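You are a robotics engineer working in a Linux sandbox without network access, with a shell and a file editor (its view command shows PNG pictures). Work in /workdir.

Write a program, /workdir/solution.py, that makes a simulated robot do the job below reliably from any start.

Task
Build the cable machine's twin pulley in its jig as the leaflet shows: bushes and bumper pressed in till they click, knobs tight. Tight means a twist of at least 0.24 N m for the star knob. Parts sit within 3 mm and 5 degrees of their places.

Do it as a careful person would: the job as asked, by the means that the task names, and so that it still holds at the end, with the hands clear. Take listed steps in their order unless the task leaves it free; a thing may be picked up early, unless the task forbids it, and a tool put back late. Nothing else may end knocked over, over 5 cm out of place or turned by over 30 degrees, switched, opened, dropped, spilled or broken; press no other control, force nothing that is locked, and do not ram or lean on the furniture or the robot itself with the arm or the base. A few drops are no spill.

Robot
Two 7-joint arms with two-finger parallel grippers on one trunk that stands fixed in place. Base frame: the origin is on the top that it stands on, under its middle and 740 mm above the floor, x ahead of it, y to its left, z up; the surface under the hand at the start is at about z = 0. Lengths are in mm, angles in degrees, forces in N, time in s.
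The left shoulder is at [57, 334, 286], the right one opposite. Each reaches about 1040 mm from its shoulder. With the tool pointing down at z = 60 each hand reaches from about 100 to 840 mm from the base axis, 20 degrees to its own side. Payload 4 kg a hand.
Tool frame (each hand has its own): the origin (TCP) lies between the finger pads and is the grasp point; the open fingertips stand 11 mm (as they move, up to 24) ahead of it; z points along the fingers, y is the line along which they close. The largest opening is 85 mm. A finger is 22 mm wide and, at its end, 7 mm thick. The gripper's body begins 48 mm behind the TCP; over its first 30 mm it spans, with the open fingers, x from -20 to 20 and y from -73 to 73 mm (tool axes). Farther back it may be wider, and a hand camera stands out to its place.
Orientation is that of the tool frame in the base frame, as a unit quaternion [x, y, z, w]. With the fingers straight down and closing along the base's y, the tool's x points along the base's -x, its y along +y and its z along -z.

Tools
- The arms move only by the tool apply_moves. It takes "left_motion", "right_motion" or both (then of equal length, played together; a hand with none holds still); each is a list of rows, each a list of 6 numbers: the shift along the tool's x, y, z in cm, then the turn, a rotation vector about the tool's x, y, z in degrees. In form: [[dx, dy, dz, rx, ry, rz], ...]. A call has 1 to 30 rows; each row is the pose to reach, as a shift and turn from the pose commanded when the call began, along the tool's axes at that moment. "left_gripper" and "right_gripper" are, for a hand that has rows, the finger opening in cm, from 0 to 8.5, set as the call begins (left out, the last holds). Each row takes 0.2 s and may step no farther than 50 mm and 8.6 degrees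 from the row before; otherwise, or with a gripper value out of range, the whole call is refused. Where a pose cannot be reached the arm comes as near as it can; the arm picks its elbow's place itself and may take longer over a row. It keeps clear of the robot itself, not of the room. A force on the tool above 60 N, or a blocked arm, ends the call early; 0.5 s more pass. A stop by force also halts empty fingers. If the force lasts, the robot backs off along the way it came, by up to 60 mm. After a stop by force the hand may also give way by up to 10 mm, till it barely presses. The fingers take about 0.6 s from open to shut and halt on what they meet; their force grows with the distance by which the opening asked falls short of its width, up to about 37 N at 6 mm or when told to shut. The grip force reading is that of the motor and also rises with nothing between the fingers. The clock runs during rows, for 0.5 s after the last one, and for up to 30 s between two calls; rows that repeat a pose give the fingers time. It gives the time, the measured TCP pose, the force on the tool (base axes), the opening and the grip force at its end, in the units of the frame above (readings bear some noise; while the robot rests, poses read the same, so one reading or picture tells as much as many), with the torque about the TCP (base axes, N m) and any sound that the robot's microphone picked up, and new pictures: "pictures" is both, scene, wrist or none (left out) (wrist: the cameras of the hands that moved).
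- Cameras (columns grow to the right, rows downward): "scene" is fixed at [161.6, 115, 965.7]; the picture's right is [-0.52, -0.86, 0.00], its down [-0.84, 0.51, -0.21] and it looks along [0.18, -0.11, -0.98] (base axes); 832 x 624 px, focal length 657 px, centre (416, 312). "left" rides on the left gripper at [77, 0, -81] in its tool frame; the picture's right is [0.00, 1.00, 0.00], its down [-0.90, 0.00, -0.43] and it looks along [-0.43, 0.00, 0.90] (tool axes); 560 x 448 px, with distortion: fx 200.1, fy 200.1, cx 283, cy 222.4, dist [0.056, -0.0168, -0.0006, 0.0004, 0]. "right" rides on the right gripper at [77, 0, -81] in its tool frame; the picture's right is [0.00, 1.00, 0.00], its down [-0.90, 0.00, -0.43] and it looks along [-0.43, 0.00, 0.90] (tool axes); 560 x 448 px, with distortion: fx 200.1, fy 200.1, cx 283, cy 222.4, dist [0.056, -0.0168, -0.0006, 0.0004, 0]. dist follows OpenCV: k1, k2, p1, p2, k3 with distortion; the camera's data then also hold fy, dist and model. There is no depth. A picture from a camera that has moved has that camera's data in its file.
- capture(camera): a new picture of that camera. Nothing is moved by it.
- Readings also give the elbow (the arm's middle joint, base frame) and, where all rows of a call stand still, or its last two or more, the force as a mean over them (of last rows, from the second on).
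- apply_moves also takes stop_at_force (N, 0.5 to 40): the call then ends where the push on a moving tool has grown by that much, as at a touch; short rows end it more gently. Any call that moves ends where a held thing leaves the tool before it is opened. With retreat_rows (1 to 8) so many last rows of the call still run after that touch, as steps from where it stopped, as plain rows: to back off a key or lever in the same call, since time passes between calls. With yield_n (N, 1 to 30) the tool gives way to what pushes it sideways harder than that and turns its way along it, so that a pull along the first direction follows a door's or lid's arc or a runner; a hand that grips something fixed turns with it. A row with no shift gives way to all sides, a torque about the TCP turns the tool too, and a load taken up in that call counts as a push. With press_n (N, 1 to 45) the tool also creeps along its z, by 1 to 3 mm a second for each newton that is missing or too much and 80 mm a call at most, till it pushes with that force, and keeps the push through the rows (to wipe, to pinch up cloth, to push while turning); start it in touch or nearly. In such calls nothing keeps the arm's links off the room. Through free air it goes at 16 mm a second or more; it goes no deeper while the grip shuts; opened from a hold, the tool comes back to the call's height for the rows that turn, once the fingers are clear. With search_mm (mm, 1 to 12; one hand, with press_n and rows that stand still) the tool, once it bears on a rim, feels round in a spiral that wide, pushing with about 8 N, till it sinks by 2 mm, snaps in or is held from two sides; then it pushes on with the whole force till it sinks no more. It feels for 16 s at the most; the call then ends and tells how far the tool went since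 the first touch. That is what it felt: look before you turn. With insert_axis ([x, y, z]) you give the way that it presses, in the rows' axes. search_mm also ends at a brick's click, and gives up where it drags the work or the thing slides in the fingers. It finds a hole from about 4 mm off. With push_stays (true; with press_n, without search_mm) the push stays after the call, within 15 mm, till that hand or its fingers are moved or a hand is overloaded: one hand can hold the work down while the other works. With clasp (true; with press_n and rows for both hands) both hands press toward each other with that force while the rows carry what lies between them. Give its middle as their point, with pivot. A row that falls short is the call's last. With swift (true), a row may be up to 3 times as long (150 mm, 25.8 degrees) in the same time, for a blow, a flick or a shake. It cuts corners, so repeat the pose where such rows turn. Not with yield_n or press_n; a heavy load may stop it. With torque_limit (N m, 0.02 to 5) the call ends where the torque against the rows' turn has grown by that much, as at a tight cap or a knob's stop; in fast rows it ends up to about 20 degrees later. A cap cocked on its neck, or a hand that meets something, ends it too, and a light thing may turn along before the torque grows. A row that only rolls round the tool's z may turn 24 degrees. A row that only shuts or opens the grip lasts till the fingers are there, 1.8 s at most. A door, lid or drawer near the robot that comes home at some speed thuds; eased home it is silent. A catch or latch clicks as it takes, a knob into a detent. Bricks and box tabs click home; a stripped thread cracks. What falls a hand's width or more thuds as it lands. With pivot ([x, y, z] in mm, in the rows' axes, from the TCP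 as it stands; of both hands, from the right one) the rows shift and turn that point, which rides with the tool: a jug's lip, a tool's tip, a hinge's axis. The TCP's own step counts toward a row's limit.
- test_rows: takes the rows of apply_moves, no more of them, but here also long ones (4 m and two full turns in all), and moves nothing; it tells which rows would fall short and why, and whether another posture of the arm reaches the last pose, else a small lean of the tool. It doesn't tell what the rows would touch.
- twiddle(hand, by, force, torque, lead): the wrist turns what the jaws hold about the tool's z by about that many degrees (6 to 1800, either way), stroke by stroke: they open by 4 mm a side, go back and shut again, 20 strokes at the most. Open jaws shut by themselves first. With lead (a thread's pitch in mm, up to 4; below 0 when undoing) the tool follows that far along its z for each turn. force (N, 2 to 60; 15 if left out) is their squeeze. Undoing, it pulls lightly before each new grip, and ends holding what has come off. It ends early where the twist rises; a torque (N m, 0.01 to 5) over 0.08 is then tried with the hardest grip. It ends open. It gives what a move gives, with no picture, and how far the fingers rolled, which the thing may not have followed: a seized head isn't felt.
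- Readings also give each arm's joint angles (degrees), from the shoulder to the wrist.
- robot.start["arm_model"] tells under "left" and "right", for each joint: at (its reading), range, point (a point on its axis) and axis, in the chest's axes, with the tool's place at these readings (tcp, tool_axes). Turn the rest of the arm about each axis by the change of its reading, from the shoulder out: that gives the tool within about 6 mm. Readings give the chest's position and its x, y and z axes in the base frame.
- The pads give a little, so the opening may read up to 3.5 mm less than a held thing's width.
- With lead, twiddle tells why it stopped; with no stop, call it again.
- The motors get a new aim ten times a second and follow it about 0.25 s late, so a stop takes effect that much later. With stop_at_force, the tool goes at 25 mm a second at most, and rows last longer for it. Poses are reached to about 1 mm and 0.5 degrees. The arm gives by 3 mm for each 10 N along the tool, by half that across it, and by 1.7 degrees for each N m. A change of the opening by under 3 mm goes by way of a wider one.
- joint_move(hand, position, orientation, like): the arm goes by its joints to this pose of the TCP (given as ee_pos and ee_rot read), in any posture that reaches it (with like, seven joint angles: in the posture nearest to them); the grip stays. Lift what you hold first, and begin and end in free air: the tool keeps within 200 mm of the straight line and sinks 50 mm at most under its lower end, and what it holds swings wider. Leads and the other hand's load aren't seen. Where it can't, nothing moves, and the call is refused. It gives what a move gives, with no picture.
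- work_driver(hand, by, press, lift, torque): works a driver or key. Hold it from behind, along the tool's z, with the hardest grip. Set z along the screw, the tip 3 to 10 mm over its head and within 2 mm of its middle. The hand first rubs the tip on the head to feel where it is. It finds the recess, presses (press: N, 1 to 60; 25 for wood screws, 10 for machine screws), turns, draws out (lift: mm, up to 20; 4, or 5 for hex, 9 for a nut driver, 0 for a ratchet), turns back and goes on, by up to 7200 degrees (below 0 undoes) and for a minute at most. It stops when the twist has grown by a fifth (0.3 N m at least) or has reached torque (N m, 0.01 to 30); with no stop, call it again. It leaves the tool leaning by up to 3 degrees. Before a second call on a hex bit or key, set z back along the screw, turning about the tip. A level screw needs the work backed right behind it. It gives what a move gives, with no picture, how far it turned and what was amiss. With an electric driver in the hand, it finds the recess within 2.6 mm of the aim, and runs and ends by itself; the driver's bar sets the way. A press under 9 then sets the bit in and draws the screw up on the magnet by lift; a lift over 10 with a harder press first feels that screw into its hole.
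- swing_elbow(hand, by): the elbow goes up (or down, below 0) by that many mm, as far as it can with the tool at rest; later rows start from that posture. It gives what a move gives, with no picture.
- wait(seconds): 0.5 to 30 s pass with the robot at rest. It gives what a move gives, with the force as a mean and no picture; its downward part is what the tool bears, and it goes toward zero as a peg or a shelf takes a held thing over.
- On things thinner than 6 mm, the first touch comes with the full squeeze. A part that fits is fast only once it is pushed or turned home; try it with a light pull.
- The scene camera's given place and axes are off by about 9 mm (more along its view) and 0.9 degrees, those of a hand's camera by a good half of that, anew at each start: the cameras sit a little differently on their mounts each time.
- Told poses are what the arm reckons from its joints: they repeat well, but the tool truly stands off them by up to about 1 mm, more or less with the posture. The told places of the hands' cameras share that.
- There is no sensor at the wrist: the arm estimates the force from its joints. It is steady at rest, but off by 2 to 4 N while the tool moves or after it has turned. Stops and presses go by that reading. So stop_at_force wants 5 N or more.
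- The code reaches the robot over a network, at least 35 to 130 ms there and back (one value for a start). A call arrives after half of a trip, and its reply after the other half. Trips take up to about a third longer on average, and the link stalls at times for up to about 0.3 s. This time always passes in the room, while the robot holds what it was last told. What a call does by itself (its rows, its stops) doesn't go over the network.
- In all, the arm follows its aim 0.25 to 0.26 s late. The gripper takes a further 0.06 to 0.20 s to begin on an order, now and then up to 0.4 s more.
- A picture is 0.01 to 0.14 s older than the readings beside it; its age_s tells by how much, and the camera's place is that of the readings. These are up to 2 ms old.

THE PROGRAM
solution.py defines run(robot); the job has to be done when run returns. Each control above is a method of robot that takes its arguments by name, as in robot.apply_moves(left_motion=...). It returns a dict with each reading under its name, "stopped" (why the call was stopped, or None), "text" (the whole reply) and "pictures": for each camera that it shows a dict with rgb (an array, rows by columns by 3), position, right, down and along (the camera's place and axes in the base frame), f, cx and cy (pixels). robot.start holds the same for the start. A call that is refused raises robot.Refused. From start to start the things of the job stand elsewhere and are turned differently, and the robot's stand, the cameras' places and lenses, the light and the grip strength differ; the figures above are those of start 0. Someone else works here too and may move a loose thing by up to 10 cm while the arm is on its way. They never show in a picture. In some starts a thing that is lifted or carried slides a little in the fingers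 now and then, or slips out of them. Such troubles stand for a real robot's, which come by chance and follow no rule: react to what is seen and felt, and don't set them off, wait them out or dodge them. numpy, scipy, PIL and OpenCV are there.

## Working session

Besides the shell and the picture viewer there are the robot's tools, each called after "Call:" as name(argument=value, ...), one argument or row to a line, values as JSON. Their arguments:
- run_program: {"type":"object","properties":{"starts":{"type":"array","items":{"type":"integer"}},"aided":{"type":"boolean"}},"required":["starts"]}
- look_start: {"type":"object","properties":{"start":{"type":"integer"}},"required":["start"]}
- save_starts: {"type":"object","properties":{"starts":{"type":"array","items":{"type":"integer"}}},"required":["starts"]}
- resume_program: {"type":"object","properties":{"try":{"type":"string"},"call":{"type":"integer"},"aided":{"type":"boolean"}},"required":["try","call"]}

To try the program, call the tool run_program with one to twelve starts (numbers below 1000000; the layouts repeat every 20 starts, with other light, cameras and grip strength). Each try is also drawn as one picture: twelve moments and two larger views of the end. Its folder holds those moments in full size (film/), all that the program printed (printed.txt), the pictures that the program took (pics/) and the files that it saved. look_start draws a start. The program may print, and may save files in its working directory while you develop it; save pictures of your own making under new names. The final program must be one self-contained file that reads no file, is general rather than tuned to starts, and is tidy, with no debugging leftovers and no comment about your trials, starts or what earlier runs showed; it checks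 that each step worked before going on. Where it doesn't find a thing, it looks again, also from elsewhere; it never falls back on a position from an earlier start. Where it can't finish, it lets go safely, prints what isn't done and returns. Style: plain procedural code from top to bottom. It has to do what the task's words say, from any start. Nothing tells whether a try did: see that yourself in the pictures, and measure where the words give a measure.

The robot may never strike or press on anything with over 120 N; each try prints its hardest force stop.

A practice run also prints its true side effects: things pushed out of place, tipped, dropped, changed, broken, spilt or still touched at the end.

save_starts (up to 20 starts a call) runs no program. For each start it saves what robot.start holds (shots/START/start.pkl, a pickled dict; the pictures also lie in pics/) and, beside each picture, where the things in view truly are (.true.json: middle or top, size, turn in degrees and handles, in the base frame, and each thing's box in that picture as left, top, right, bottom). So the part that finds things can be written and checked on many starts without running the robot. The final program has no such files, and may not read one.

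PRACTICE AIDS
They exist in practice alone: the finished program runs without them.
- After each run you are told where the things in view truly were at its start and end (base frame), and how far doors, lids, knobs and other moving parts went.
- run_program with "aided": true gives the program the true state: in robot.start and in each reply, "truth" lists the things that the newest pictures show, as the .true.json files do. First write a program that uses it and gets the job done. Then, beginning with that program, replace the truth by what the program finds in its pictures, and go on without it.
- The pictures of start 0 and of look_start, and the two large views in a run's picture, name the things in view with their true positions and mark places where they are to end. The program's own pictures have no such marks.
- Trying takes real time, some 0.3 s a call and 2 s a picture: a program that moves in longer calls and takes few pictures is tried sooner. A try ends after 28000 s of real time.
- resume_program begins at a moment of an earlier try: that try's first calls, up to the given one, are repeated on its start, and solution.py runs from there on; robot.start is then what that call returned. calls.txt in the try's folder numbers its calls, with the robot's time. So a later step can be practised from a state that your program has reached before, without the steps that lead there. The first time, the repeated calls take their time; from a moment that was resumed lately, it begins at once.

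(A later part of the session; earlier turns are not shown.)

Call:
run_program(
  starts=[9,18,19,17,1,3,2,5],
  aided=true,
)

```text
start 9: the program ran to its end; ended at 1282 s after 707 calls; force stops 2, the hardest at 89 N; side effects: tap leaflet was pushed out of place; picture: runs/017_start9/film.png
truly, at the start (base frame, mm): short spacer middle [398.0, 14.0, 5.0], turned 117.0 degrees; pulley wheel middle [323.0, 119.0, 10.0], turned 130.0 degrees; cable guard middle [191.0, -57.0, 20.0], turned -15.0 degrees; short spacer middle [103.0, -38.0, 5.0], turned -111.0 degrees; pulley wheel middle [383.0, -283.0, 10.0], turned -61.0 degrees; cable guard middle [198.0, -362.0, 20.0], turned 61.0 degrees; long spacer middle [335.0, 50.0, 20.0], turned 100.0 degrees; cover plate middle [386.0, -90.0, 15.0], turned -90.0 degrees; brass bush middle [61.0, 75.0, 14.0], turned -170.0 degrees; star knob middle [408.0, 84.0, 9.0], turned -117.0 degrees; brass bush middle [224.0, -252.0, 14.0], turned 171.0 degrees; star knob middle [109.0, -153.0, 9.0], turned -130.0 degrees; rubber bumper middle [250.0, -340.0, 9.0], turned 123.0 degrees; pulley leaflet middle [555.0, -66.0, 133.0], turned -91.0 degrees; tap leaflet middle [465.0, -610.0, 133.0], turned -90.0 degrees; locker eight key middle [364.0, 290.0, 6.0], turned -92.0 degrees
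truly, at the end (base frame, mm): pulley wheel middle [277.0, -44.0, 30.0], turned 135.0 degrees; cable guard middle [276.0, -181.0, 29.0], turned -12.0 degrees; pulley wheel middle [276.0, -136.0, 30.0], turned -50.0 degrees; cable guard middle [276.0, 1.0, 29.0], turned 47.0 degrees; long spacer middle [276.0, -90.0, 29.0], turned 101.0 degrees; cover plate middle [276.0, -91.0, 51.0], turned -91.0 degrees; star knob middle [276.0, -44.0, 63.0], turned -93.0 degrees; star knob middle [276.0, -136.0, 63.0], turned -163.0 degrees; rubber bumper middle [276.0, -90.0, 64.0], turned 121.0 degrees; pulley leaflet middle [555.0, -66.0, 133.0], turned -91.0 degrees; pulley frame middle [276.0, -90.0, 38.0], turned -90.0 degrees; tap lever middle [223.0, -460.0, 9.0], turned -90.0 degrees

start 18: the program ran to its end; ended at 1179 s after 599 calls; force stops 0; side effects: none; picture: runs/017_start18/film.png
truly, at the start (base frame, mm): short spacer middle [271.0, 206.0, 5.0], turned 109.0 degrees; pulley wheel middle [242.0, 282.0, 10.0], turned 45.0 degrees; cable guard middle [184.0, 106.0, 20.0], turned 51.0 degrees; short spacer middle [128.0, -63.0, 5.0], turned 109.0 degrees; pulley wheel middle [183.0, -165.0, 10.0], turned 165.0 degrees; cable guard middle [355.0, -155.0, 20.0], turned -162.0 degrees; long spacer middle [182.0, -37.0, 20.0], turned 124.0 degrees; cover plate middle [386.0, 10.0, 15.0], turned -90.0 degrees; brass bush middle [341.0, 162.0, 14.0], turned -143.0 degrees; star knob middle [11.0, -87.0, 9.0], turned -144.0 degrees; brass bush middle [170.0, -313.0, 14.0], turned -88.0 degrees; star knob middle [149.0, 15.0, 9.0], turned -159.0 degrees; rubber bumper middle [312.0, -225.0, 9.0], turned 103.0 degrees; tap leaflet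 middle [465.0, -510.0, 133.0], turned -90.0 degrees; pulley leaflet middle [553.0, 64.0, 133.0], turned -89.0 degrees; pulley frame middle [276.0, 10.0, 38.0], turned -90.0 degrees
truly, at the end (base frame, mm): pulley wheel middle [276.0, 55.0, 30.0], turned 46.0 degrees; pulley wheel middle [276.0, -36.0, 30.0], turned 164.0 degrees; cable guard middle [275.0, -82.0, 29.0], turned -163.0 degrees; cover plate middle [276.0, 10.0, 51.0], turned -90.0 degrees; star knob middle [276.0, 56.0, 63.0], turned 174.0 degrees; star knob middle [276.0, -36.0, 63.0], turned 163.0 degrees; rubber bumper middle [276.0, 10.0, 64.0], turned 107.0 degrees; pulley leaflet middle [553.0, 64.0, 133.0], turned -89.0 degrees; locker eight key middle [364.0, 390.0, 6.0], turned -92.0 degrees; tap lever middle [223.0, -360.0, 9.0], turned -90.0 degrees; locker ten key middle [274.0, 390.0, 6.0], turned -85.0 degrees; worn valve middle [306.0, -420.0, 24.0], turned -90.0 degrees; tap leaflet middle [465.0, -510.0, 133.0], turned -90.0 degrees; pulley frame middle [276.0, 10.0, 38.0], turned -90.0 degrees; locker six key middle [364.0, 455.0, 6.0], turned -100.0 degrees; valve spring middle [226.0, -420.0, 11.0], turned -90.0 degrees

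start 19: the program ran to its end; ended at 1046 s after 536 calls; force stops 0; side effects: none; picture: runs/017_start19/film.png
truly, at the start (base frame, mm): short spacer middle [516.0, 155.0, 5.0], turned -176.0 degrees; pulley wheel middle [283.0, 203.0, 10.0], turned -90.0 degrees; cable guard middle [261.0, 128.0, 20.0], turned -74.0 degrees; short spacer middle [216.0, 189.0, 5.0], turned -99.0 degrees; pulley wheel middle [405.0, -233.0, 10.0], turned -109.0 degrees; cable guard middle [277.0, -266.0, 20.0], turned 130.0 degrees; long spacer middle [148.0, -16.0, 20.0], turned 104.0 degrees; cover plate middle [486.0, 10.0, 15.0], turned -90.0 degrees; brass bush middle [208.0, 84.0, 14.0], turned -23.0 degrees; star knob middle [428.0, 175.0, 9.0], turned 2.0 degrees; brass bush middle [201.0, -227.0, 14.0], turned -165.0 degrees; star knob middle [225.0, -81.0, 9.0], turned 20.0 degrees; rubber bumper middle [191.0, 23.0, 9.0], turned -164.0 degrees; pulley leaflet middle [662.0, -58.0, 133.0], turned -93.0 degrees; locker six key middle [464.0, 454.0, 6.0], turned -100.0 degrees; locker eight key middle [464.0, 390.0, 6.0], turned -92.0 degrees
truly, at the end (base frame, mm): pulley wheel middle [377.0, 56.0, 30.0], turned -91.0 degrees; pulley wheel middle [376.0, -36.0, 30.0], turned -107.0 degrees; cable guard middle [375.0, -81.0, 29.0], turned 132.0 degrees; cover plate middle [376.0, 10.0, 51.0], turned -90.0 degrees; star knob middle [376.0, 56.0, 63.0], turned -37.0 degrees; star knob middle [376.0, -36.0, 63.0], turned -14.0 degrees; rubber bumper middle [376.0, 10.0, 64.0], turned -163.0 degrees; tap lever middle [323.0, -360.0, 9.0], turned -90.0 degrees; tap bonnet middle [246.0, -360.0, 21.0], turned -90.0 degrees; locker ten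 key middle [374.0, 390.0, 6.0], turned -85.0 degrees; locker thirteen key middle [284.0, 390.0, 6.0], turned -86.0 degrees; worn valve middle [406.0, -420.0, 24.0], turned -90.0 degrees; valve spring middle [326.0, -420.0, 11.0], turned -90.0 degrees; pulley frame middle [376.0, 10.0, 38.0], turned -90.0 degrees; locker eight key middle [464.0, 390.0, 6.0], turned -92.0 degrees; new valve middle [246.0, -420.0, 24.0], turned -90.0 degrees

start 17: the program ran to its end; ended at 1294 s after 728 calls; force stops 0; side effects: none; picture: runs/017_start17/film.png
truly, at the start (base frame, mm): short spacer middle [260.0, 12.0, 5.0], turned 64.0 degrees; pulley wheel middle [196.0, 364.0, 10.0], turned 129.0 degrees; cable guard middle [418.0, 193.0, 20.0], turned -41.0 degrees; short spacer middle [270.0, -159.0, 5.0], turned 120.0 degrees; pulley wheel middle [492.0, -162.0, 10.0], turned -168.0 degrees; cable guard middle [166.0, 45.0, 20.0], turned 22.0 degrees; long spacer middle [135.0, 111.0, 20.0], turned -159.0 degrees; cover plate middle [486.0, 60.0, 15.0], turned -90.0 degrees; brass bush middle [262.0, 158.0, 14.0], turned 52.0 degrees; star knob middle [301.0, 96.0, 9.0], turned 87.0 degrees; brass bush middle [313.0, -84.0, 14.0], turned -145.0 degrees; star knob middle [77.0, 168.0, 9.0], turned 28.0 degrees; rubber bumper middle [230.0, -105.0, 9.0], turned 74.0 degrees; tap leaflet middle [565.0, -460.0, 133.0], turned -90.0 degrees; worn valve middle [406.0, -370.0, 24.0], turned -90.0 degrees; tap lever middle [323.0, -310.0, 9.0], turned -90.0 degrees
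truly, at the end (base frame, mm): pulley wheel middle [376.0, 107.0, 30.0], turned 126.0 degrees; pulley wheel middle [376.0, 14.0, 30.0], turned 125.0 degrees; cable guard middle [376.0, -30.0, 29.0], turned 22.0 degrees; cover plate middle [376.0, 60.0, 51.0], turned -91.0 degrees; star knob middle [376.0, 14.0, 63.0], turned 124.0 degrees; star knob middle [376.0, 106.0, 63.0], turned -22.0 degrees; rubber bumper middle [376.0, 60.0, 64.0], turned 72.0 degrees; tap lever middle [323.0, -310.0, 9.0], turned -90.0 degrees; tap bonnet middle [246.0, -310.0, 21.0], turned -90.0 degrees; worn valve middle [406.0, -370.0, 24.0], turned -90.0 degrees; pulley frame middle [376.0, 60.0, 38.0], turned -90.0 degrees; valve spring middle [326.0, -370.0, 11.0], turned -90.0 degrees; new valve middle [246.0, -370.0, 24.0], turned -90.0 degrees; pulley leaflet middle [665.0, 178.0, 133.0], turned -85.0 degrees; tap leaflet middle [565.0, -460.0, 133.0], turned -90.0 degrees; locker ten key middle [374.0, 440.0, 6.0], turned -85.0 degrees

start 1: the program ran to its end; ended at 969 s after 651 calls; force stops 0; side effects: none; picture: runs/017_start1/film.png
truly, at the start (base frame, mm): short spacer middle [313.0, -152.0, 5.0], turned 169.0 degrees; pulley wheel middle [429.0, 185.0, 10.0], turned 156.0 degrees; cable guard middle [134.0, 200.0, 20.0], turned 122.0 degrees; short spacer middle [248.0, 11.0, 5.0], turned 56.0 degrees; pulley wheel middle [168.0, 14.0, 10.0], turned 29.0 degrees; cable guard middle [99.0, -23.0, 20.0], turned -133.0 degrees; long spacer middle [362.0, 192.0, 20.0], turned -121.0 degrees; cover plate middle [436.0, 10.0, 15.0], turned -90.0 degrees; brass bush middle [204.0, 229.0, 14.0], turned 176.0 degrees; star knob middle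 [185.0, 164.0, 9.0], turned -108.0 degrees; brass bush middle [220.0, -216.0, 14.0], turned 144.0 degrees; star knob middle [392.0, -184.0, 9.0], turned 66.0 degrees; rubber bumper middle [194.0, -126.0, 9.0], turned -80.0 degrees; locker eight key middle [414.0, 390.0, 6.0], turned -92.0 degrees; locker ten key middle [324.0, 390.0, 6.0], turned -85.0 degrees; locker six key middle [414.0, 454.0, 6.0], turned -100.0 degrees
truly, at the end (base frame, mm): short spacer middle [313.0, -152.0, 5.0], turned 169.0 degrees; pulley wheel middle [429.0, 185.0, 10.0], turned 156.0 degrees; cable guard middle [134.0, 200.0, 20.0], turned 122.0 degrees; short spacer middle [248.0, 11.0, 5.0], turned 56.0 degrees; pulley wheel middle [168.0, 14.0, 10.0], turned 29.0 degrees; cable guard middle [215.0, -63.0, 8.0], turned 128.0 degrees; long spacer middle [362.0, 192.0, 20.0], turned -121.0 degrees; cover plate middle [436.0, 10.0, 15.0], turned -90.0 degrees; brass bush middle [204.0, 229.0, 14.0], turned 176.0 degrees; star knob middle [203.0, 146.0, 9.0], turned -103.0 degrees; brass bush middle [220.0, -216.0, 14.0], turned 144.0 degrees; star knob middle [362.0, -223.0, 9.0], turned -143.0 degrees; rubber bumper middle [186.0, -129.0, 9.0], turned -66.0 degrees; tap lever middle [273.0, -360.0, 9.0], turned -90.0 degrees; locker ten key middle [324.0, 390.0, 6.0], turned -85.0 degrees; locker eight key middle [414.0, 390.0, 6.0], turned -92.0 degrees
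Not fitted: short spacer, short spacer, wheel, wheel, bush, bush, long spacer, guard, cover, knob, knob, bumper.

start 3: the program ran to its end; ended at 568 s after 356 calls; force stops 0; side effects: none; picture: runs/017_start3/film.png
truly, at the start (base frame, mm): short spacer middle [236.0, -56.0, 5.0], turned -31.0 degrees; pulley wheel middle [149.0, 254.0, 10.0], turned -78.0 degrees; cable guard middle [348.0, 284.0, 20.0], turned -83.0 degrees; short spacer middle [103.0, -172.0, 5.0], turned 166.0 degrees; pulley wheel middle [401.0, -135.0, 10.0], turned -146.0 degrees; cable guard middle [537.0, -106.0, 20.0], turned 40.0 degrees; long spacer middle [199.0, 113.0, 20.0], turned -68.0 degrees; cover plate middle [486.0, 60.0, 15.0], turned -90.0 degrees; brass bush middle [254.0, 203.0, 14.0], turned 2.0 degrees; star knob middle [460.0, 230.0, 9.0], turned -173.0 degrees; brass bush middle [263.0, -121.0, 14.0], turned -153.0 degrees; star knob middle [296.0, 61.0, 9.0], turned -81.0 degrees; rubber bumper middle [425.0, -235.0, 9.0], turned 132.0 degrees; pulley leaflet middle [640.0, 159.0, 133.0], turned -91.0 degrees; tap leaflet middle [565.0, -460.0, 133.0], turned -90.0 degrees; worn valve middle [406.0, -370.0, 24.0], turned -90.0 degrees
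truly, at the end (base frame, mm): short spacer middle [236.0, -56.0, 5.0], turned -31.0 degrees; pulley wheel middle [149.0, 254.0, 10.0], turned -78.0 degrees; cable guard middle [348.0, 284.0, 20.0], turned -83.0 degrees; short spacer middle [103.0, -172.0, 5.0], turned 166.0 degrees; pulley wheel middle [401.0, -135.0, 10.0], turned -146.0 degrees; cable guard middle [537.0, -106.0, 20.0], turned 40.0 degrees; long spacer middle [199.0, 113.0, 20.0], turned -68.0 degrees; cover plate middle [486.0, 60.0, 15.0], turned -90.0 degrees; brass bush middle [157.0, 93.0, 14.0], turned -50.0 degrees; star knob middle [460.0, 230.0, 9.0], turned -173.0 degrees; brass bush middle [233.0, -144.0, 14.0], turned -157.0 degrees; star knob middle [250.0, 50.0, 9.0], turned 158.0 degrees; rubber bumper middle [296.0, -112.0, 9.0], turned -71.0 degrees; tap lever middle [323.0, -310.0, 9.0], turned -90.0 degrees; tap bonnet middle [246.0, -310.0, 21.0], turned -90.0 degrees; worn valve middle [406.0, -370.0, 24.0], turned -90.0 degrees
Not fitted: short spacer, short spacer, wheel, wheel, bush, bush, long spacer, guard, guard, cover, knob, knob, bumper.

start 2: the program ran to its end; ended at 438 s after 251 calls; force stops 0; side effects: none; picture: runs/017_start2/film.png
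truly, at the start (base frame, mm): short spacer middle [311.0, 173.0, 5.0], turned 92.0 degrees; pulley wheel middle [182.0, 269.0, 10.0], turned -37.0 degrees; cable guard middle [336.0, -66.0, 20.0], turned -46.0 degrees; short spacer middle [332.0, 23.0, 5.0], turned -14.0 degrees; pulley wheel middle [226.0, -237.0, 10.0], turned 44.0 degrees; cable guard middle [180.0, -160.0, 20.0], turned 67.0 degrees; long spacer middle [368.0, -245.0, 20.0], turned 55.0 degrees; cover plate middle [386.0, -40.0, 15.0], turned -90.0 degrees; brass bush middle [258.0, 156.0, 14.0], turned -150.0 degrees; star knob middle [159.0, 144.0, 9.0], turned -52.0 degrees; brass bush middle [144.0, -280.0, 14.0], turned 162.0 degrees; star knob middle [136.0, -80.0, 9.0], turned -124.0 degrees; rubber bumper middle [398.0, -187.0, 9.0], turned -34.0 degrees; pulley leaflet middle [561.0, -62.0, 133.0], turned -92.0 degrees; locker eight key middle [364.0, 340.0, 6.0], turned -92.0 degrees; locker ten key middle [274.0, 340.0, 6.0], turned -85.0 degrees
truly, at the end (base frame, mm): short spacer middle [311.0, 173.0, 5.0], turned 92.0 degrees; pulley wheel middle [182.0, 269.0, 10.0], turned -37.0 degrees; cable guard middle [336.0, -66.0, 20.0], turned -46.0 degrees; short spacer middle [332.0, 23.0, 5.0], turned -14.0 degrees; pulley wheel middle [226.0, -237.0, 10.0], turned 44.0 degrees; cable guard middle [180.0, -160.0, 20.0], turned 67.0 degrees; long spacer middle [368.0, -245.0, 20.0], turned 55.0 degrees; cover plate middle [386.0, -40.0, 15.0], turned -90.0 degrees; brass bush middle [84.0, 109.0, 11.0], turned -98.0 degrees; star knob middle [159.0, 144.0, 9.0], turned -52.0 degrees; brass bush middle [144.0, -280.0, 14.0], turned 162.0 degrees; star knob middle [136.0,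 -80.0, 9.0], turned -124.0 degrees; rubber bumper middle [398.0, -187.0, 9.0], turned -34.0 degrees; locker eight key middle [364.0, 340.0, 6.0], turned -92.0 degrees; locker ten key middle [274.0, 340.0, 6.0], turned -85.0 degrees; pulley leaflet middle [598.0, -66.0, 133.0], turned -92.0 degrees
Stopped: row 1 steps farther than a row can; nothing moved.
Not fitted: short spacer, short spacer, wheel, wheel, bush, bush, long spacer, guard, guard, cover, knob, knob, bumper.

start 5: the program ran to its end; ended at 577 s after 350 calls; force stops 0; side effects: none; picture: runs/017_start5/film.png
truly, at the start (base frame, mm): short spacer middle [232.0, 31.0, 5.0], turned 113.0 degrees; pulley wheel middle [332.0, 204.0, 10.0], turned -77.0 degrees; cable guard middle [68.0, 217.0, 20.0], turned 89.0 degrees; short spacer middle [161.0, -18.0, 5.0], turned 127.0 degrees; pulley wheel middle [287.0, -269.0, 10.0], turned 128.0 degrees; cable guard middle [393.0, 106.0, 20.0], turned -168.0 degrees; long spacer middle [450.0, 136.0, 20.0], turned -174.0 degrees; cover plate middle [436.0, -40.0, 15.0], turned -90.0 degrees; brass bush middle [170.0, 89.0, 14.0], turned -102.0 degrees; star knob middle [428.0, 247.0, 9.0], turned 154.0 degrees; brass bush middle [208.0, -324.0, 14.0], turned 170.0 degrees; star knob middle [234.0, 89.0, 9.0], turned -20.0 degrees; rubber bumper middle [392.0, -237.0, 9.0], turned -168.0 degrees; pulley leaflet middle [623.0, 11.0, 133.0], turned -90.0 degrees; locker eight key middle [414.0, 340.0, 6.0], turned -92.0 degrees; locker six key middle [414.0, 405.0, 6.0], turned -100.0 degrees
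truly, at the end (base frame, mm): 
Not fitted: short spacer, short spacer, wheel, wheel, bush, bush, long spacer, guard, guard, cover, knob, knob, bumper.
```

```bash
cd /workdir; for s in 9; do grep -v "look \|closed\|slide\|lower\|after\|calib" runs/017_start$s/log.txt | cut -c1-200; done
```

```text
[0] START 9
[38] stock ['short spacer'] [('knob', [408.0, 82.0]), ('bush', [224.0, -252.0]), ('bush', [62.0, 73.0]), ('guard', [190.0, -59.0]), ('knob', [110.0, -155.0]), ('wheel', [322.0, 117.0]), ('guard', [198
[38] ==== short spacer -46.0 65.8
[53] survey ['short spacer'] [[104.0, -39.0]]
[69] survey ['short spacer'] [[104.0, -39.0], [495.0, -471.0]]
[82] identify [ 495.  -471.1] [(0.14, 'short spacer', array([0.2, 1. , 0. ])), (0.11, 'short spacer', array([0.3, 0.9, 0. ])), (0.11, 'short spacer', array([0.5, 0.9, 0. ])), (0.1, 'short spacer', arr
[87] cover [386.6 -90.2  89.9] [387.  -90.3  89.8] 12.0
[115] survey ['short spacer'] [[102.0, -41.0]]
[122] cover [386.6 -60.2  89.9] [386.7 -60.5  90. ] 12.0
[153] survey ['short spacer'] [[104.0, -39.0], [398.0, 12.0]]
[166] identify [397.5  11.9] [(0.57, 'short spacer', array([0., 0., 1.])), (0.2, 'short spacer', array([0.9, 0.5, 0. ])), (0.19, 'short spacer', array([0.9, 0.3, 0. ])), (0.17, 'short spacer', array([
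[168] plan left [398.5  12.9  26.5  90.8   0. ] 37 2
[190]   seen 0.37480503 ([276.0, -136.0, 15.0], [10.0, 20.0], 0, 117.0)
[191] ==== short spacer 46.0 325.3
[193] plan left [106.7 -42.8  28.9 131.1 -25. ] 37 2
[204] put down [233.9  91.1  29.   88.6 -25. ] 2
[209]   bears [ 0.3 -0.3  0.1  0.  -0. ]
[216] plan right [234.   96.   26.5 -90.4   0. ] 37 2
[238]   seen 0.5010458 ([276.0, -44.0, 15.0], [10.0, 20.0], 0, -161.0)
[239] ==== wheel -46.0 393.3
[241] plan right [ 382.5 -283.6   22.8 -101.2    0. ] 73 2
[263]   seen 0.47464678 ([276.0, -137.0, 30.0], [20.0, 40.0], 0, -50.0)
[264] ==== wheel 46.0 421.2
[266] plan right [322.5 116.9  22.8 -90.5   0. ] 73 2
[288]   seen 0.49900746 ([276.0, -44.0, 30.0], [20.0, 40.0], 0, 135.0)
[289] ==== bush -46.0 448.1
[293] plan left [ 223.5 -252.1   34.4   91.9    0. ] 40 2
[319]    HEARD heard: snap
[319]   press 0.3 True  [-2.5, 8.0, 29.7]
[321] ==== bush 46.0 492.2
[325] plan right [  62.4   75.2   34.7 -116.6  -15. ] 40 2
[337] put down [282.2 114.8  34.4 -94.8 -15. ] 2
[343]   bears [ 0.4 -0.1  0.  -0.1 -0.1]
[347] plan right [282.  112.   34.4 -86.8   0. ] 40 2
[373]    HEARD heard: snap
[373]   press 0.1 True d): the force on the tool changed by as mu [-0.8, -1.6, 3.5]
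[375] ==== long spacer 0.0 567.6
[379] plan left [334.5  47.9  44.7  88.1   0. ] 31.5 2
[401]   seen 0.42945394 ([276.0, -90.0, 30.0], [10.0, 49.0], 0, 101.0)
[402] ==== guard -91.0 603.3
[404] plan left [190.5 -58.6  44.7  86.8   0. ] 31.5 2
[426]   seen 0.5899732 ([276.0, -181.0, 30.0], [10.0, 49.0], 0, -12.0)
[427] ==== guard 91.0 628.4
[429] plan left [ 198.  -363.1   44.7   87.4    0. ] 31.5 2
[449]   seen 0.5154097 ([277.0, 1.0, 30.0], [10.0, 49.0], 0, 47.0)
[450] ==== cover 0.0 654.5
[454] cover [ 386.5 -120.2   89.9] [ 387.2 -120.3   90.3] 12.0
[474]   seen [275.8 -90.5  89.8] ([276.0, -90.0, 52.0], [49.0, 54.0], 0, -90.0)
[475] ==== knob -46.0 679.1
[477] plan left [ 109.5 -154.6   26.7   90.1    0. ] 48 2
[499]   twiddle 5.6 900.0 None
[500]   twiddle 3.0 720.0 None
[501]   twiddle 1.6 553.0 the twist at the wrist rose to the torque asked for
[570]   twist 16 31.2 0.34 [  4  30  23  32  22  19   5   2  17  14  -1  39  12  18  17  10  10 -16  -3  15  32   1  29  20   9   6   9 -16]
[571]   knob ([276.0, -136.0, 63.0], [54.0, 72.0], 0, -163.0)
[574] ==== knob 46.0 954.6
[577] plan left [408.   82.4  26.7  26.4   0. ] 48 2
[599]   twiddle 6.0 910.0 None
[600]   twiddle 4.1 710.0 None
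[601]   twiddle 2.5 553.0 the twist at the wrist rose to the torque asked for
[667]   twist 16 31.8 0.49 [ 8 -7  4 18 19 44 16 40  6 19  3  3 16 45 35 57 14 15 12  0 -3  5 19 14 17 31 42 11]
[668]   knob ([276.0, -44.0, 63.0], [54.0, 72.0], 0, -93.0)
[671] ==== bumper 0.0 1233.5
[676] plan left [ 250.5 -340.6   27.    92.     0. ] 37 2
[694]    HEARD heard: snap
[702]   press -0.5 False  [-3.3, 5.5, 28.5]
[703]    STOPPED stopped in row 1 (left hand): the held thing left the tool; the commanded pose is now the measured one
```

```bash
cd /workdir && ls && ls runs && wc -l src/*.py dev/*.py && cat build.sh && cat dev/calls.py
```

```text
__pycache__
build.sh
dev
pics
runs
shots
solution.py
src
start0
truth.py
v
002_start0
003_start0
004_start0
005_start0
006_start0
007_start12
007_start15
007_start18
007_start2
007_start6
007_start9
008_start18
009_start11
009_start12
009_start15
009_start2
009_start6
009_start7
009_start9
010_start1
010_start3
010_start4
010_start5
011_start1
012_start1
013_start1
014_start0
014_start10
014_start11
014_start12
014_start13
014_start14
014_start15
014_start16
014_start2
014_start6
014_start7
014_start8
015_start1
015_start13
015_start17
015_start18
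015_start19
015_start2
015_start3
015_start4
015_start5
015_start7
015_start8
015_start9
016_start17
017_start1
017_start17
017_start18
017_start19
017_start2
017_start3
017_start5
017_start9
    66 src/a_head.py
   154 src/b_move.py
    91 src/c_camera.py
   109 src/d_plates.py
   170 src/e_parts.py
   110 src/f_room.py
   126 src/g_survey.py
   340 src/h_handle.py
   233 src/i_fit.py
    20 dev/after.py
    73 dev/base0.py
    57 dev/cal0.py
    12 dev/calls.py
    40 dev/collect.py
    14 dev/drops.py
    20 dev/e1.py
    33 dev/e2.py
    27 dev/e3.py
    35 dev/exp.py
    41 dev/exp_k.py
    24 dev/ik.py
    17 dev/inhand.py
    63 dev/m3.py
    10 dev/mont.py
    26 dev/near.py
    35 dev/off.py
    35 dev/rec.py
    17 dev/slides.py
  1031 dev/solution_v1.py
    14 dev/t_id.py
    32 dev/vis0.py
  3075 total
#!/bin/sh
cd /workdir && cat src/*.py dev/rec.py > solution.py && python3 -m py_compile solution.py
import pickle,sys,numpy as np,re
from scipy.spatial.transform import Rotation
L=pickle.load(open(sys.argv[1]+'/log.pkl','rb')); h=sys.argv[2]
for rng in sys.argv[3:]:
  a,b=map(int,rng.split('-'))
  for i in range(a,b+1):
    n,k,r,p=L[i]
    o={x.replace(h+'_',''):(len(y) if 'motion' in x else y) for x,y in k.items() if x not in('hand','position','orientation','like')}
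    if h+'_ee_pos' not in r:
        print(i,n,o,r.get('text','')[:int(170)].replace('\n',' ') if n=='test_rows' else ''); continue
    A=Rotation.from_quat(r[h+'_ee_rot']).as_matrix()
    print(i,n[:7],' '.join(f'{x[:4]}={y}' for x,y in o.items()),r[h+'_ee_pos'],'yaw %.0f p %.0f'%(np.degrees(np.arctan2(-A[0,1],A[1,1])),np.degrees(np.arctan2(A[2,0],-A[2,2]))),'F',r[h+'_ft_force'],'T',r[h+'_ft_torque'][2],'w',r[h+'_opening'],(r.get('stopped') or '')[-60:] if n!='apply_moves' else (r.get('stopped') or '')[28:75],*re.findall('heard: .*',r['text']), np.round(r[h+'_joint angles']).astype(int).tolist() if 'J' in sys.argv[0]+str(__import__('os').environ.get('J','')) else '')
```

```bash
cd /workdir && cat src/a_head.py src/b_move.py
```

```text
"""Builds the twin pulley in its jig: spacers, wheels, bushes, tubes, cover, knobs, bumper."""
import cv2
import numpy as np
from scipy import ndimage
from scipy.optimize import least_squares
from scipy.spatial.transform import Rotation

SIDE = {"left": 1, "right": -1}
OTHER = {"left": "right", "right": "left"}
SHOULDER = {"left": np.array([57.0, 334.0, 286.0]), "right": np.array([57.0, -334.0, 286.0])}
CAMERA_MOUNT = np.array([77.0, 0.0, -81.0])
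UP = np.array([0.0, 0.0, 1.0])

PLATE = (212.0, 52.0)                   # length and width of the frame's plate and of the cover
JIG = (248.0, 84.0)
PLATE_HEIGHTS = {"frame": (5.0, 10.0), "cover": (12.0, 17.0)}
POSTS = {-91.0: 56.0, -46.0: 71.0, 0.0: 64.0, 46.0: 71.0, 91.0: 56.0}     # place along the frame: height of the top
COVER_HOLES = {-91.0: 3.75, -46.0: 5.5, 0.0: 4.5, 46.0: 5.5, 91.0: 3.75}  # place along the cover: radius

# For each kind of part: its height, width and bore; how high on it the fingertips grip; how high its
# foot is when it is let go and when it is fitted; its colour; its section from foot to top and the
# round edges that show from above, both as (height, radius); and the zones of its top as
# (inner radius, outer radius, colour). A part with a "tilt" lies with its top that much raised.
PARTS = {
    "short spacer": {"height": 10, "width": 21, "bore": 11, "grip": 2, "release": 10, "seat": 10, "colour": "grey",
                     "section": [(0, 5.5), (0, 10.5), (10, 10.5), (10, 5.5)],
                     "rings": [(10, 10.5), (10, 5.5)],
                     "zones": [(6.5, 9.5, "grey"), (12, 17, "grey")]},
    "wheel": {"height": 20, "width": 57, "bore": 18, "grip": 3, "release": 20, "seat": 20, "colour": "dim",
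              "section": [(0, 9), (0, 28.5), (20, 28.5), (20, 9)],
              "rings": [(20, 28.5), (20, 28.5), (20, 9.0)],
              "zones": [(0, 27, "dim"), (32, 40, "grey")]},
    "bush": {"height": 28, "width": 24, "bore": 10.5, "grip": 10, "release": 33, "seat": 21, "colour": "brass", "tilt": 10,
             "section": [(0, 5.6), (0, 8.8), (20, 8.8), (20, 12), (28, 12), (28, 5.2)],
             "rings": [(28, 12.0), (28, 5.0)],
             "zones": [(0, 3.5, "dark"), (6.5, 11, "brass")]},
    "long spacer": {"height": 39, "width": 15.5, "bore": 8.5, "grip": 20, "release": 10, "seat": 10, "colour": "grey",
                    "section": [(0, 4.4), (0, 7.5), (39, 7.5), (39, 4.4)],
                    "rings": [(39, 7.5), (39, 4.4), (39, 4.4)],
                    "zones": [(0, 3, "dark"), (5.5, 11, "grey")]},
    "guard": {"height": 39, "width": 15.5, "bore": 7, "grip": 20, "release": 10, "seat": 10, "colour": "red",
              "section": [(0, 3.6), (0, 7.7), (39, 7.7), (39, 3.6)],
              "rings": [(39, 7.7), (39, 3.6)],
              "zones": [(0, 2.5, "dark"), (4.5, 7, "red")]},
    "knob": {"height": 18, "width": 32, "bore": 10, "grip": 3, "release": 64, "seat": 54, "colour": "dim",
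             "section": [(0, 5), (0, 9), (5, 9), (5, 15.5), (18, 15.5), (18, 7.6), (18, 5)],
             "rings": [(18, 7.6), (18, 5.0)],
             "zones": [(0, 3.5, "dark"), (5.5, 7, "brass"), (9.5, 13, "dim")]},
    "bumper": {"height": 18, "width": 21, "bore": 0, "grip": 2.5, "release": 55, "seat": 55, "colour": "blue",
               "section": [(0, 4.2), (0, 10.6), (13, 10.6), (18, 8)],
               "rings": [(18, 8.0), (13, 10.6), (0, 10.6)],
               "zones": [(0, 8, "blue"), (16, 20, "grey")]},
}
COVER = {"height": 5, "width": PLATE[1], "bore": 9, "grip": -9, "release": 49, "seat": 49}

# The leaflet's order: which part goes on the post at which place along the frame.
STEPS = [("short spacer", -46.0), ("short spacer", 46.0), ("wheel", -46.0), ("wheel", 46.0),
         ("bush", -46.0), ("bush", 46.0), ("long spacer", 0.0), ("guard", -91.0), ("guard", 91.0),
         ("cover", 0.0), ("knob", -46.0), ("knob", 46.0), ("bumper", 0.0)]
KNOB_TIGHT = 0.24       # the least twist that counts as tight
KNOB_TORQUE = 0.35      # the twist aimed at
KNOB_PITCH = 1.5
TURNING_PITCH = -30.0   # a fallen part is grasped at this lean and put down a quarter turn further on

state = {}


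# ---------------------------------------------------------------- moving the arms
# A pose is [x, y, z, yaw, pitch]: the tool points down, is turned by yaw about the
# vertical and leans by pitch about the line along which the fingers close.

def about_z(degrees):
    return Rotation.from_euler("z", degrees, degrees=True).as_matrix()


def tool_axes(yaw, pitch=0.0):
    return about_z(yaw) @ np.diag([-1.0, 1.0, -1.0]) @ Rotation.from_euler("y", pitch, degrees=True).as_matrix()


def unit(vectors):
    return vectors / np.linalg.norm(vectors, axis=-1, keepdims=True)


def wrap(degrees, period=360.0):
    return (degrees + period / 2) % period - period / 2


def tip_reach(opening):
    """How far the fingertips stand ahead of the TCP at this opening."""
    return np.sqrt(57.1 ** 2 - (opening / 2 - 5.1) ** 2) - 32.3


def call(control, **arguments):
    reply = getattr(state["robot"], control)(**arguments)
    if "left_ee_pos" in reply:
        state["reply"] = reply
    return reply


def reading(hand, name):
    return state["reply"][f"{hand}_{name}"]


def tool(hand):
    """The measured place and axes of the tool."""
    place = np.array(reading(hand, "ee_pos"), float) + state["offset"][hand]
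    return place, Rotation.from_quat(reading(hand, "ee_rot")).as_matrix()


def azimuth(hand, point):
    return np.degrees(np.arctan2(point[1] - SHOULDER[hand][1], point[0] - SHOULDER[hand][0]))


def from_shoulder(hand, point):
    return np.linalg.norm(np.asarray(point)[:2] - SHOULDER[hand][:2])


def pose(hand):
    """The measured pose, with the yaw counted the way the wrist is wound."""
    place, axes = tool(hand)
    yaw = np.degrees(np.arctan2(-axes[0, 1], axes[1, 1]))
    pitch = np.degrees(np.arctan2(axes[2, 0], -axes[2, 2]))
    wound = azimuth(hand, place) + SIDE[hand] * (158 - reading(hand, "joint angles")[6])
    return np.r_[place, wound + wrap(yaw - wound), pitch]


def raised(start, z):
    return np.r_[start[:2], z, start[3:]]


def in_steps(start, path, step, turn=8.0):
    """Cuts a path of poses into steps of at most so many mm and degrees."""
    steps = []
    for goal in path:
        change = np.asarray(goal, float) - start
        rolls_only = np.linalg.norm(change[:3]) < 1e-6 and abs(change[4]) < 1e-6 and abs(start[4]) < 1e-6
        count = max(np.linalg.norm(change[:3]) / step, np.hypot(*change[3:]) / (2.5 * turn if rolls_only else turn), 1)
        count = int(np.ceil(count))
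        steps += [start + change * (i + 1) / count for i in range(count)]
        start = start + change
    return steps


def as_rows(hand, poses):
    """Poses in the base frame as rows from where the tool stands."""
    place, axes = tool(hand)
    rows, before = [], np.zeros(3)
    for goal in poses:
        turn = Rotation.from_matrix(axes.T @ tool_axes(goal[3], goal[4])).as_rotvec(degrees=True)
        other_way = turn * (1 - 360 / max(np.linalg.norm(turn), 1e-9))
        before = min((turn, other_way), key=lambda way: np.linalg.norm(way - before))
        rows.append([float(value) for value in np.r_[axes.T @ (goal[:3] - place) / 10, before]])
    return rows


def move(hand, *path, opening=None, step=45.0, turn=8.0, rest=0, **options):
    """Moves along a path of poses; the reply tells whether the call was stopped on the way."""
    steps = in_steps(pose(hand), path, step, turn)
    steps += steps[-1:] * rest
    if opening is not None:
        options[f"{hand}_gripper"] = float(np.clip(opening, 0, 85)) / 10
    while steps:
        part, steps = steps[:30], steps[30:]
        reply = call("apply_moves", **{f"{hand}_motion": as_rows(hand, part)}, **options)
        if reply["stopped"] or "out of reach" in reply["text"]:
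            break
    return reply


def arrived(hand, goal):
    error = np.abs(pose(hand) - goal)
    return error[:3].max() < 6 and max(abs(wrap(error[3])), error[4]) < 3


def settle(hand, goal):
    """Takes out what is left over after a long move."""
    for _ in range(3):
        error = np.abs(pose(hand) - goal)
        if error[:2].max() < 0.2 and error[2] < 0.6 and error[3:].max() < 0.2:
            break
        move(hand, goal, rest=1)


def move_both(goals):
    """Moves both hands at once, each straight to its pose."""
    starts = {hand: pose(hand) for hand in goals}
    count = max(len(in_steps(starts[hand], [goals[hand]], 45.0)) for hand in goals)
    for first in range(0, count, 30):
        shares = np.arange(first + 1, min(first + 30, count) + 1) / count
        call("apply_moves", **{f"{hand}_motion": as_rows(hand, [starts[hand] + (goals[hand] - starts[hand]) * share
                                                               for share in shares]) for hand in goals})


def reachable(hand, *path):
    steps = in_steps(pose(hand), path, 150.0, 45.0)
    return "fall short" not in state["robot"].test_rows(**{f"{hand}_motion": as_rows(hand, steps[:30])})["text"]


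def take_posture(hand, goal, angles):
    """Goes straight up, clear of all that stands on the bench, then by the joints into a known posture."""
    if pose(hand)[2] < goal[2] - 10:
        move(hand, raised(pose(hand), goal[2]))
    try:
        call("joint_move", hand=hand, position=[float(value) for value in goal[:3]], like=angles,
             orientation=[float(value) for value in Rotation.from_matrix(tool_axes(*goal[3:])).as_quat()])
    except state["robot"].Refused:
        move(hand, goal)
    if np.linalg.norm(pose(hand)[:3] - goal[:3]) > 30:
        raise RuntimeError(f"the {hand} arm is held up")


def park(hand):
    """Takes the arm out of the other's way."""
    goal = np.array([340.0, SIDE[hand] * 620.0, 365.0, SIDE[hand] * 120.0, 0.0])
    start = pose(hand)
    if np.linalg.norm(start[:3] - goal[:3]) > 20:
        if start[2] < 340:
            move(hand, [min(max(start[0], 330), 380), start[1], 365, start[3], 0])
        take_posture(hand, goal, [-87, 22, -59, 84, 19, 85, 88])
```

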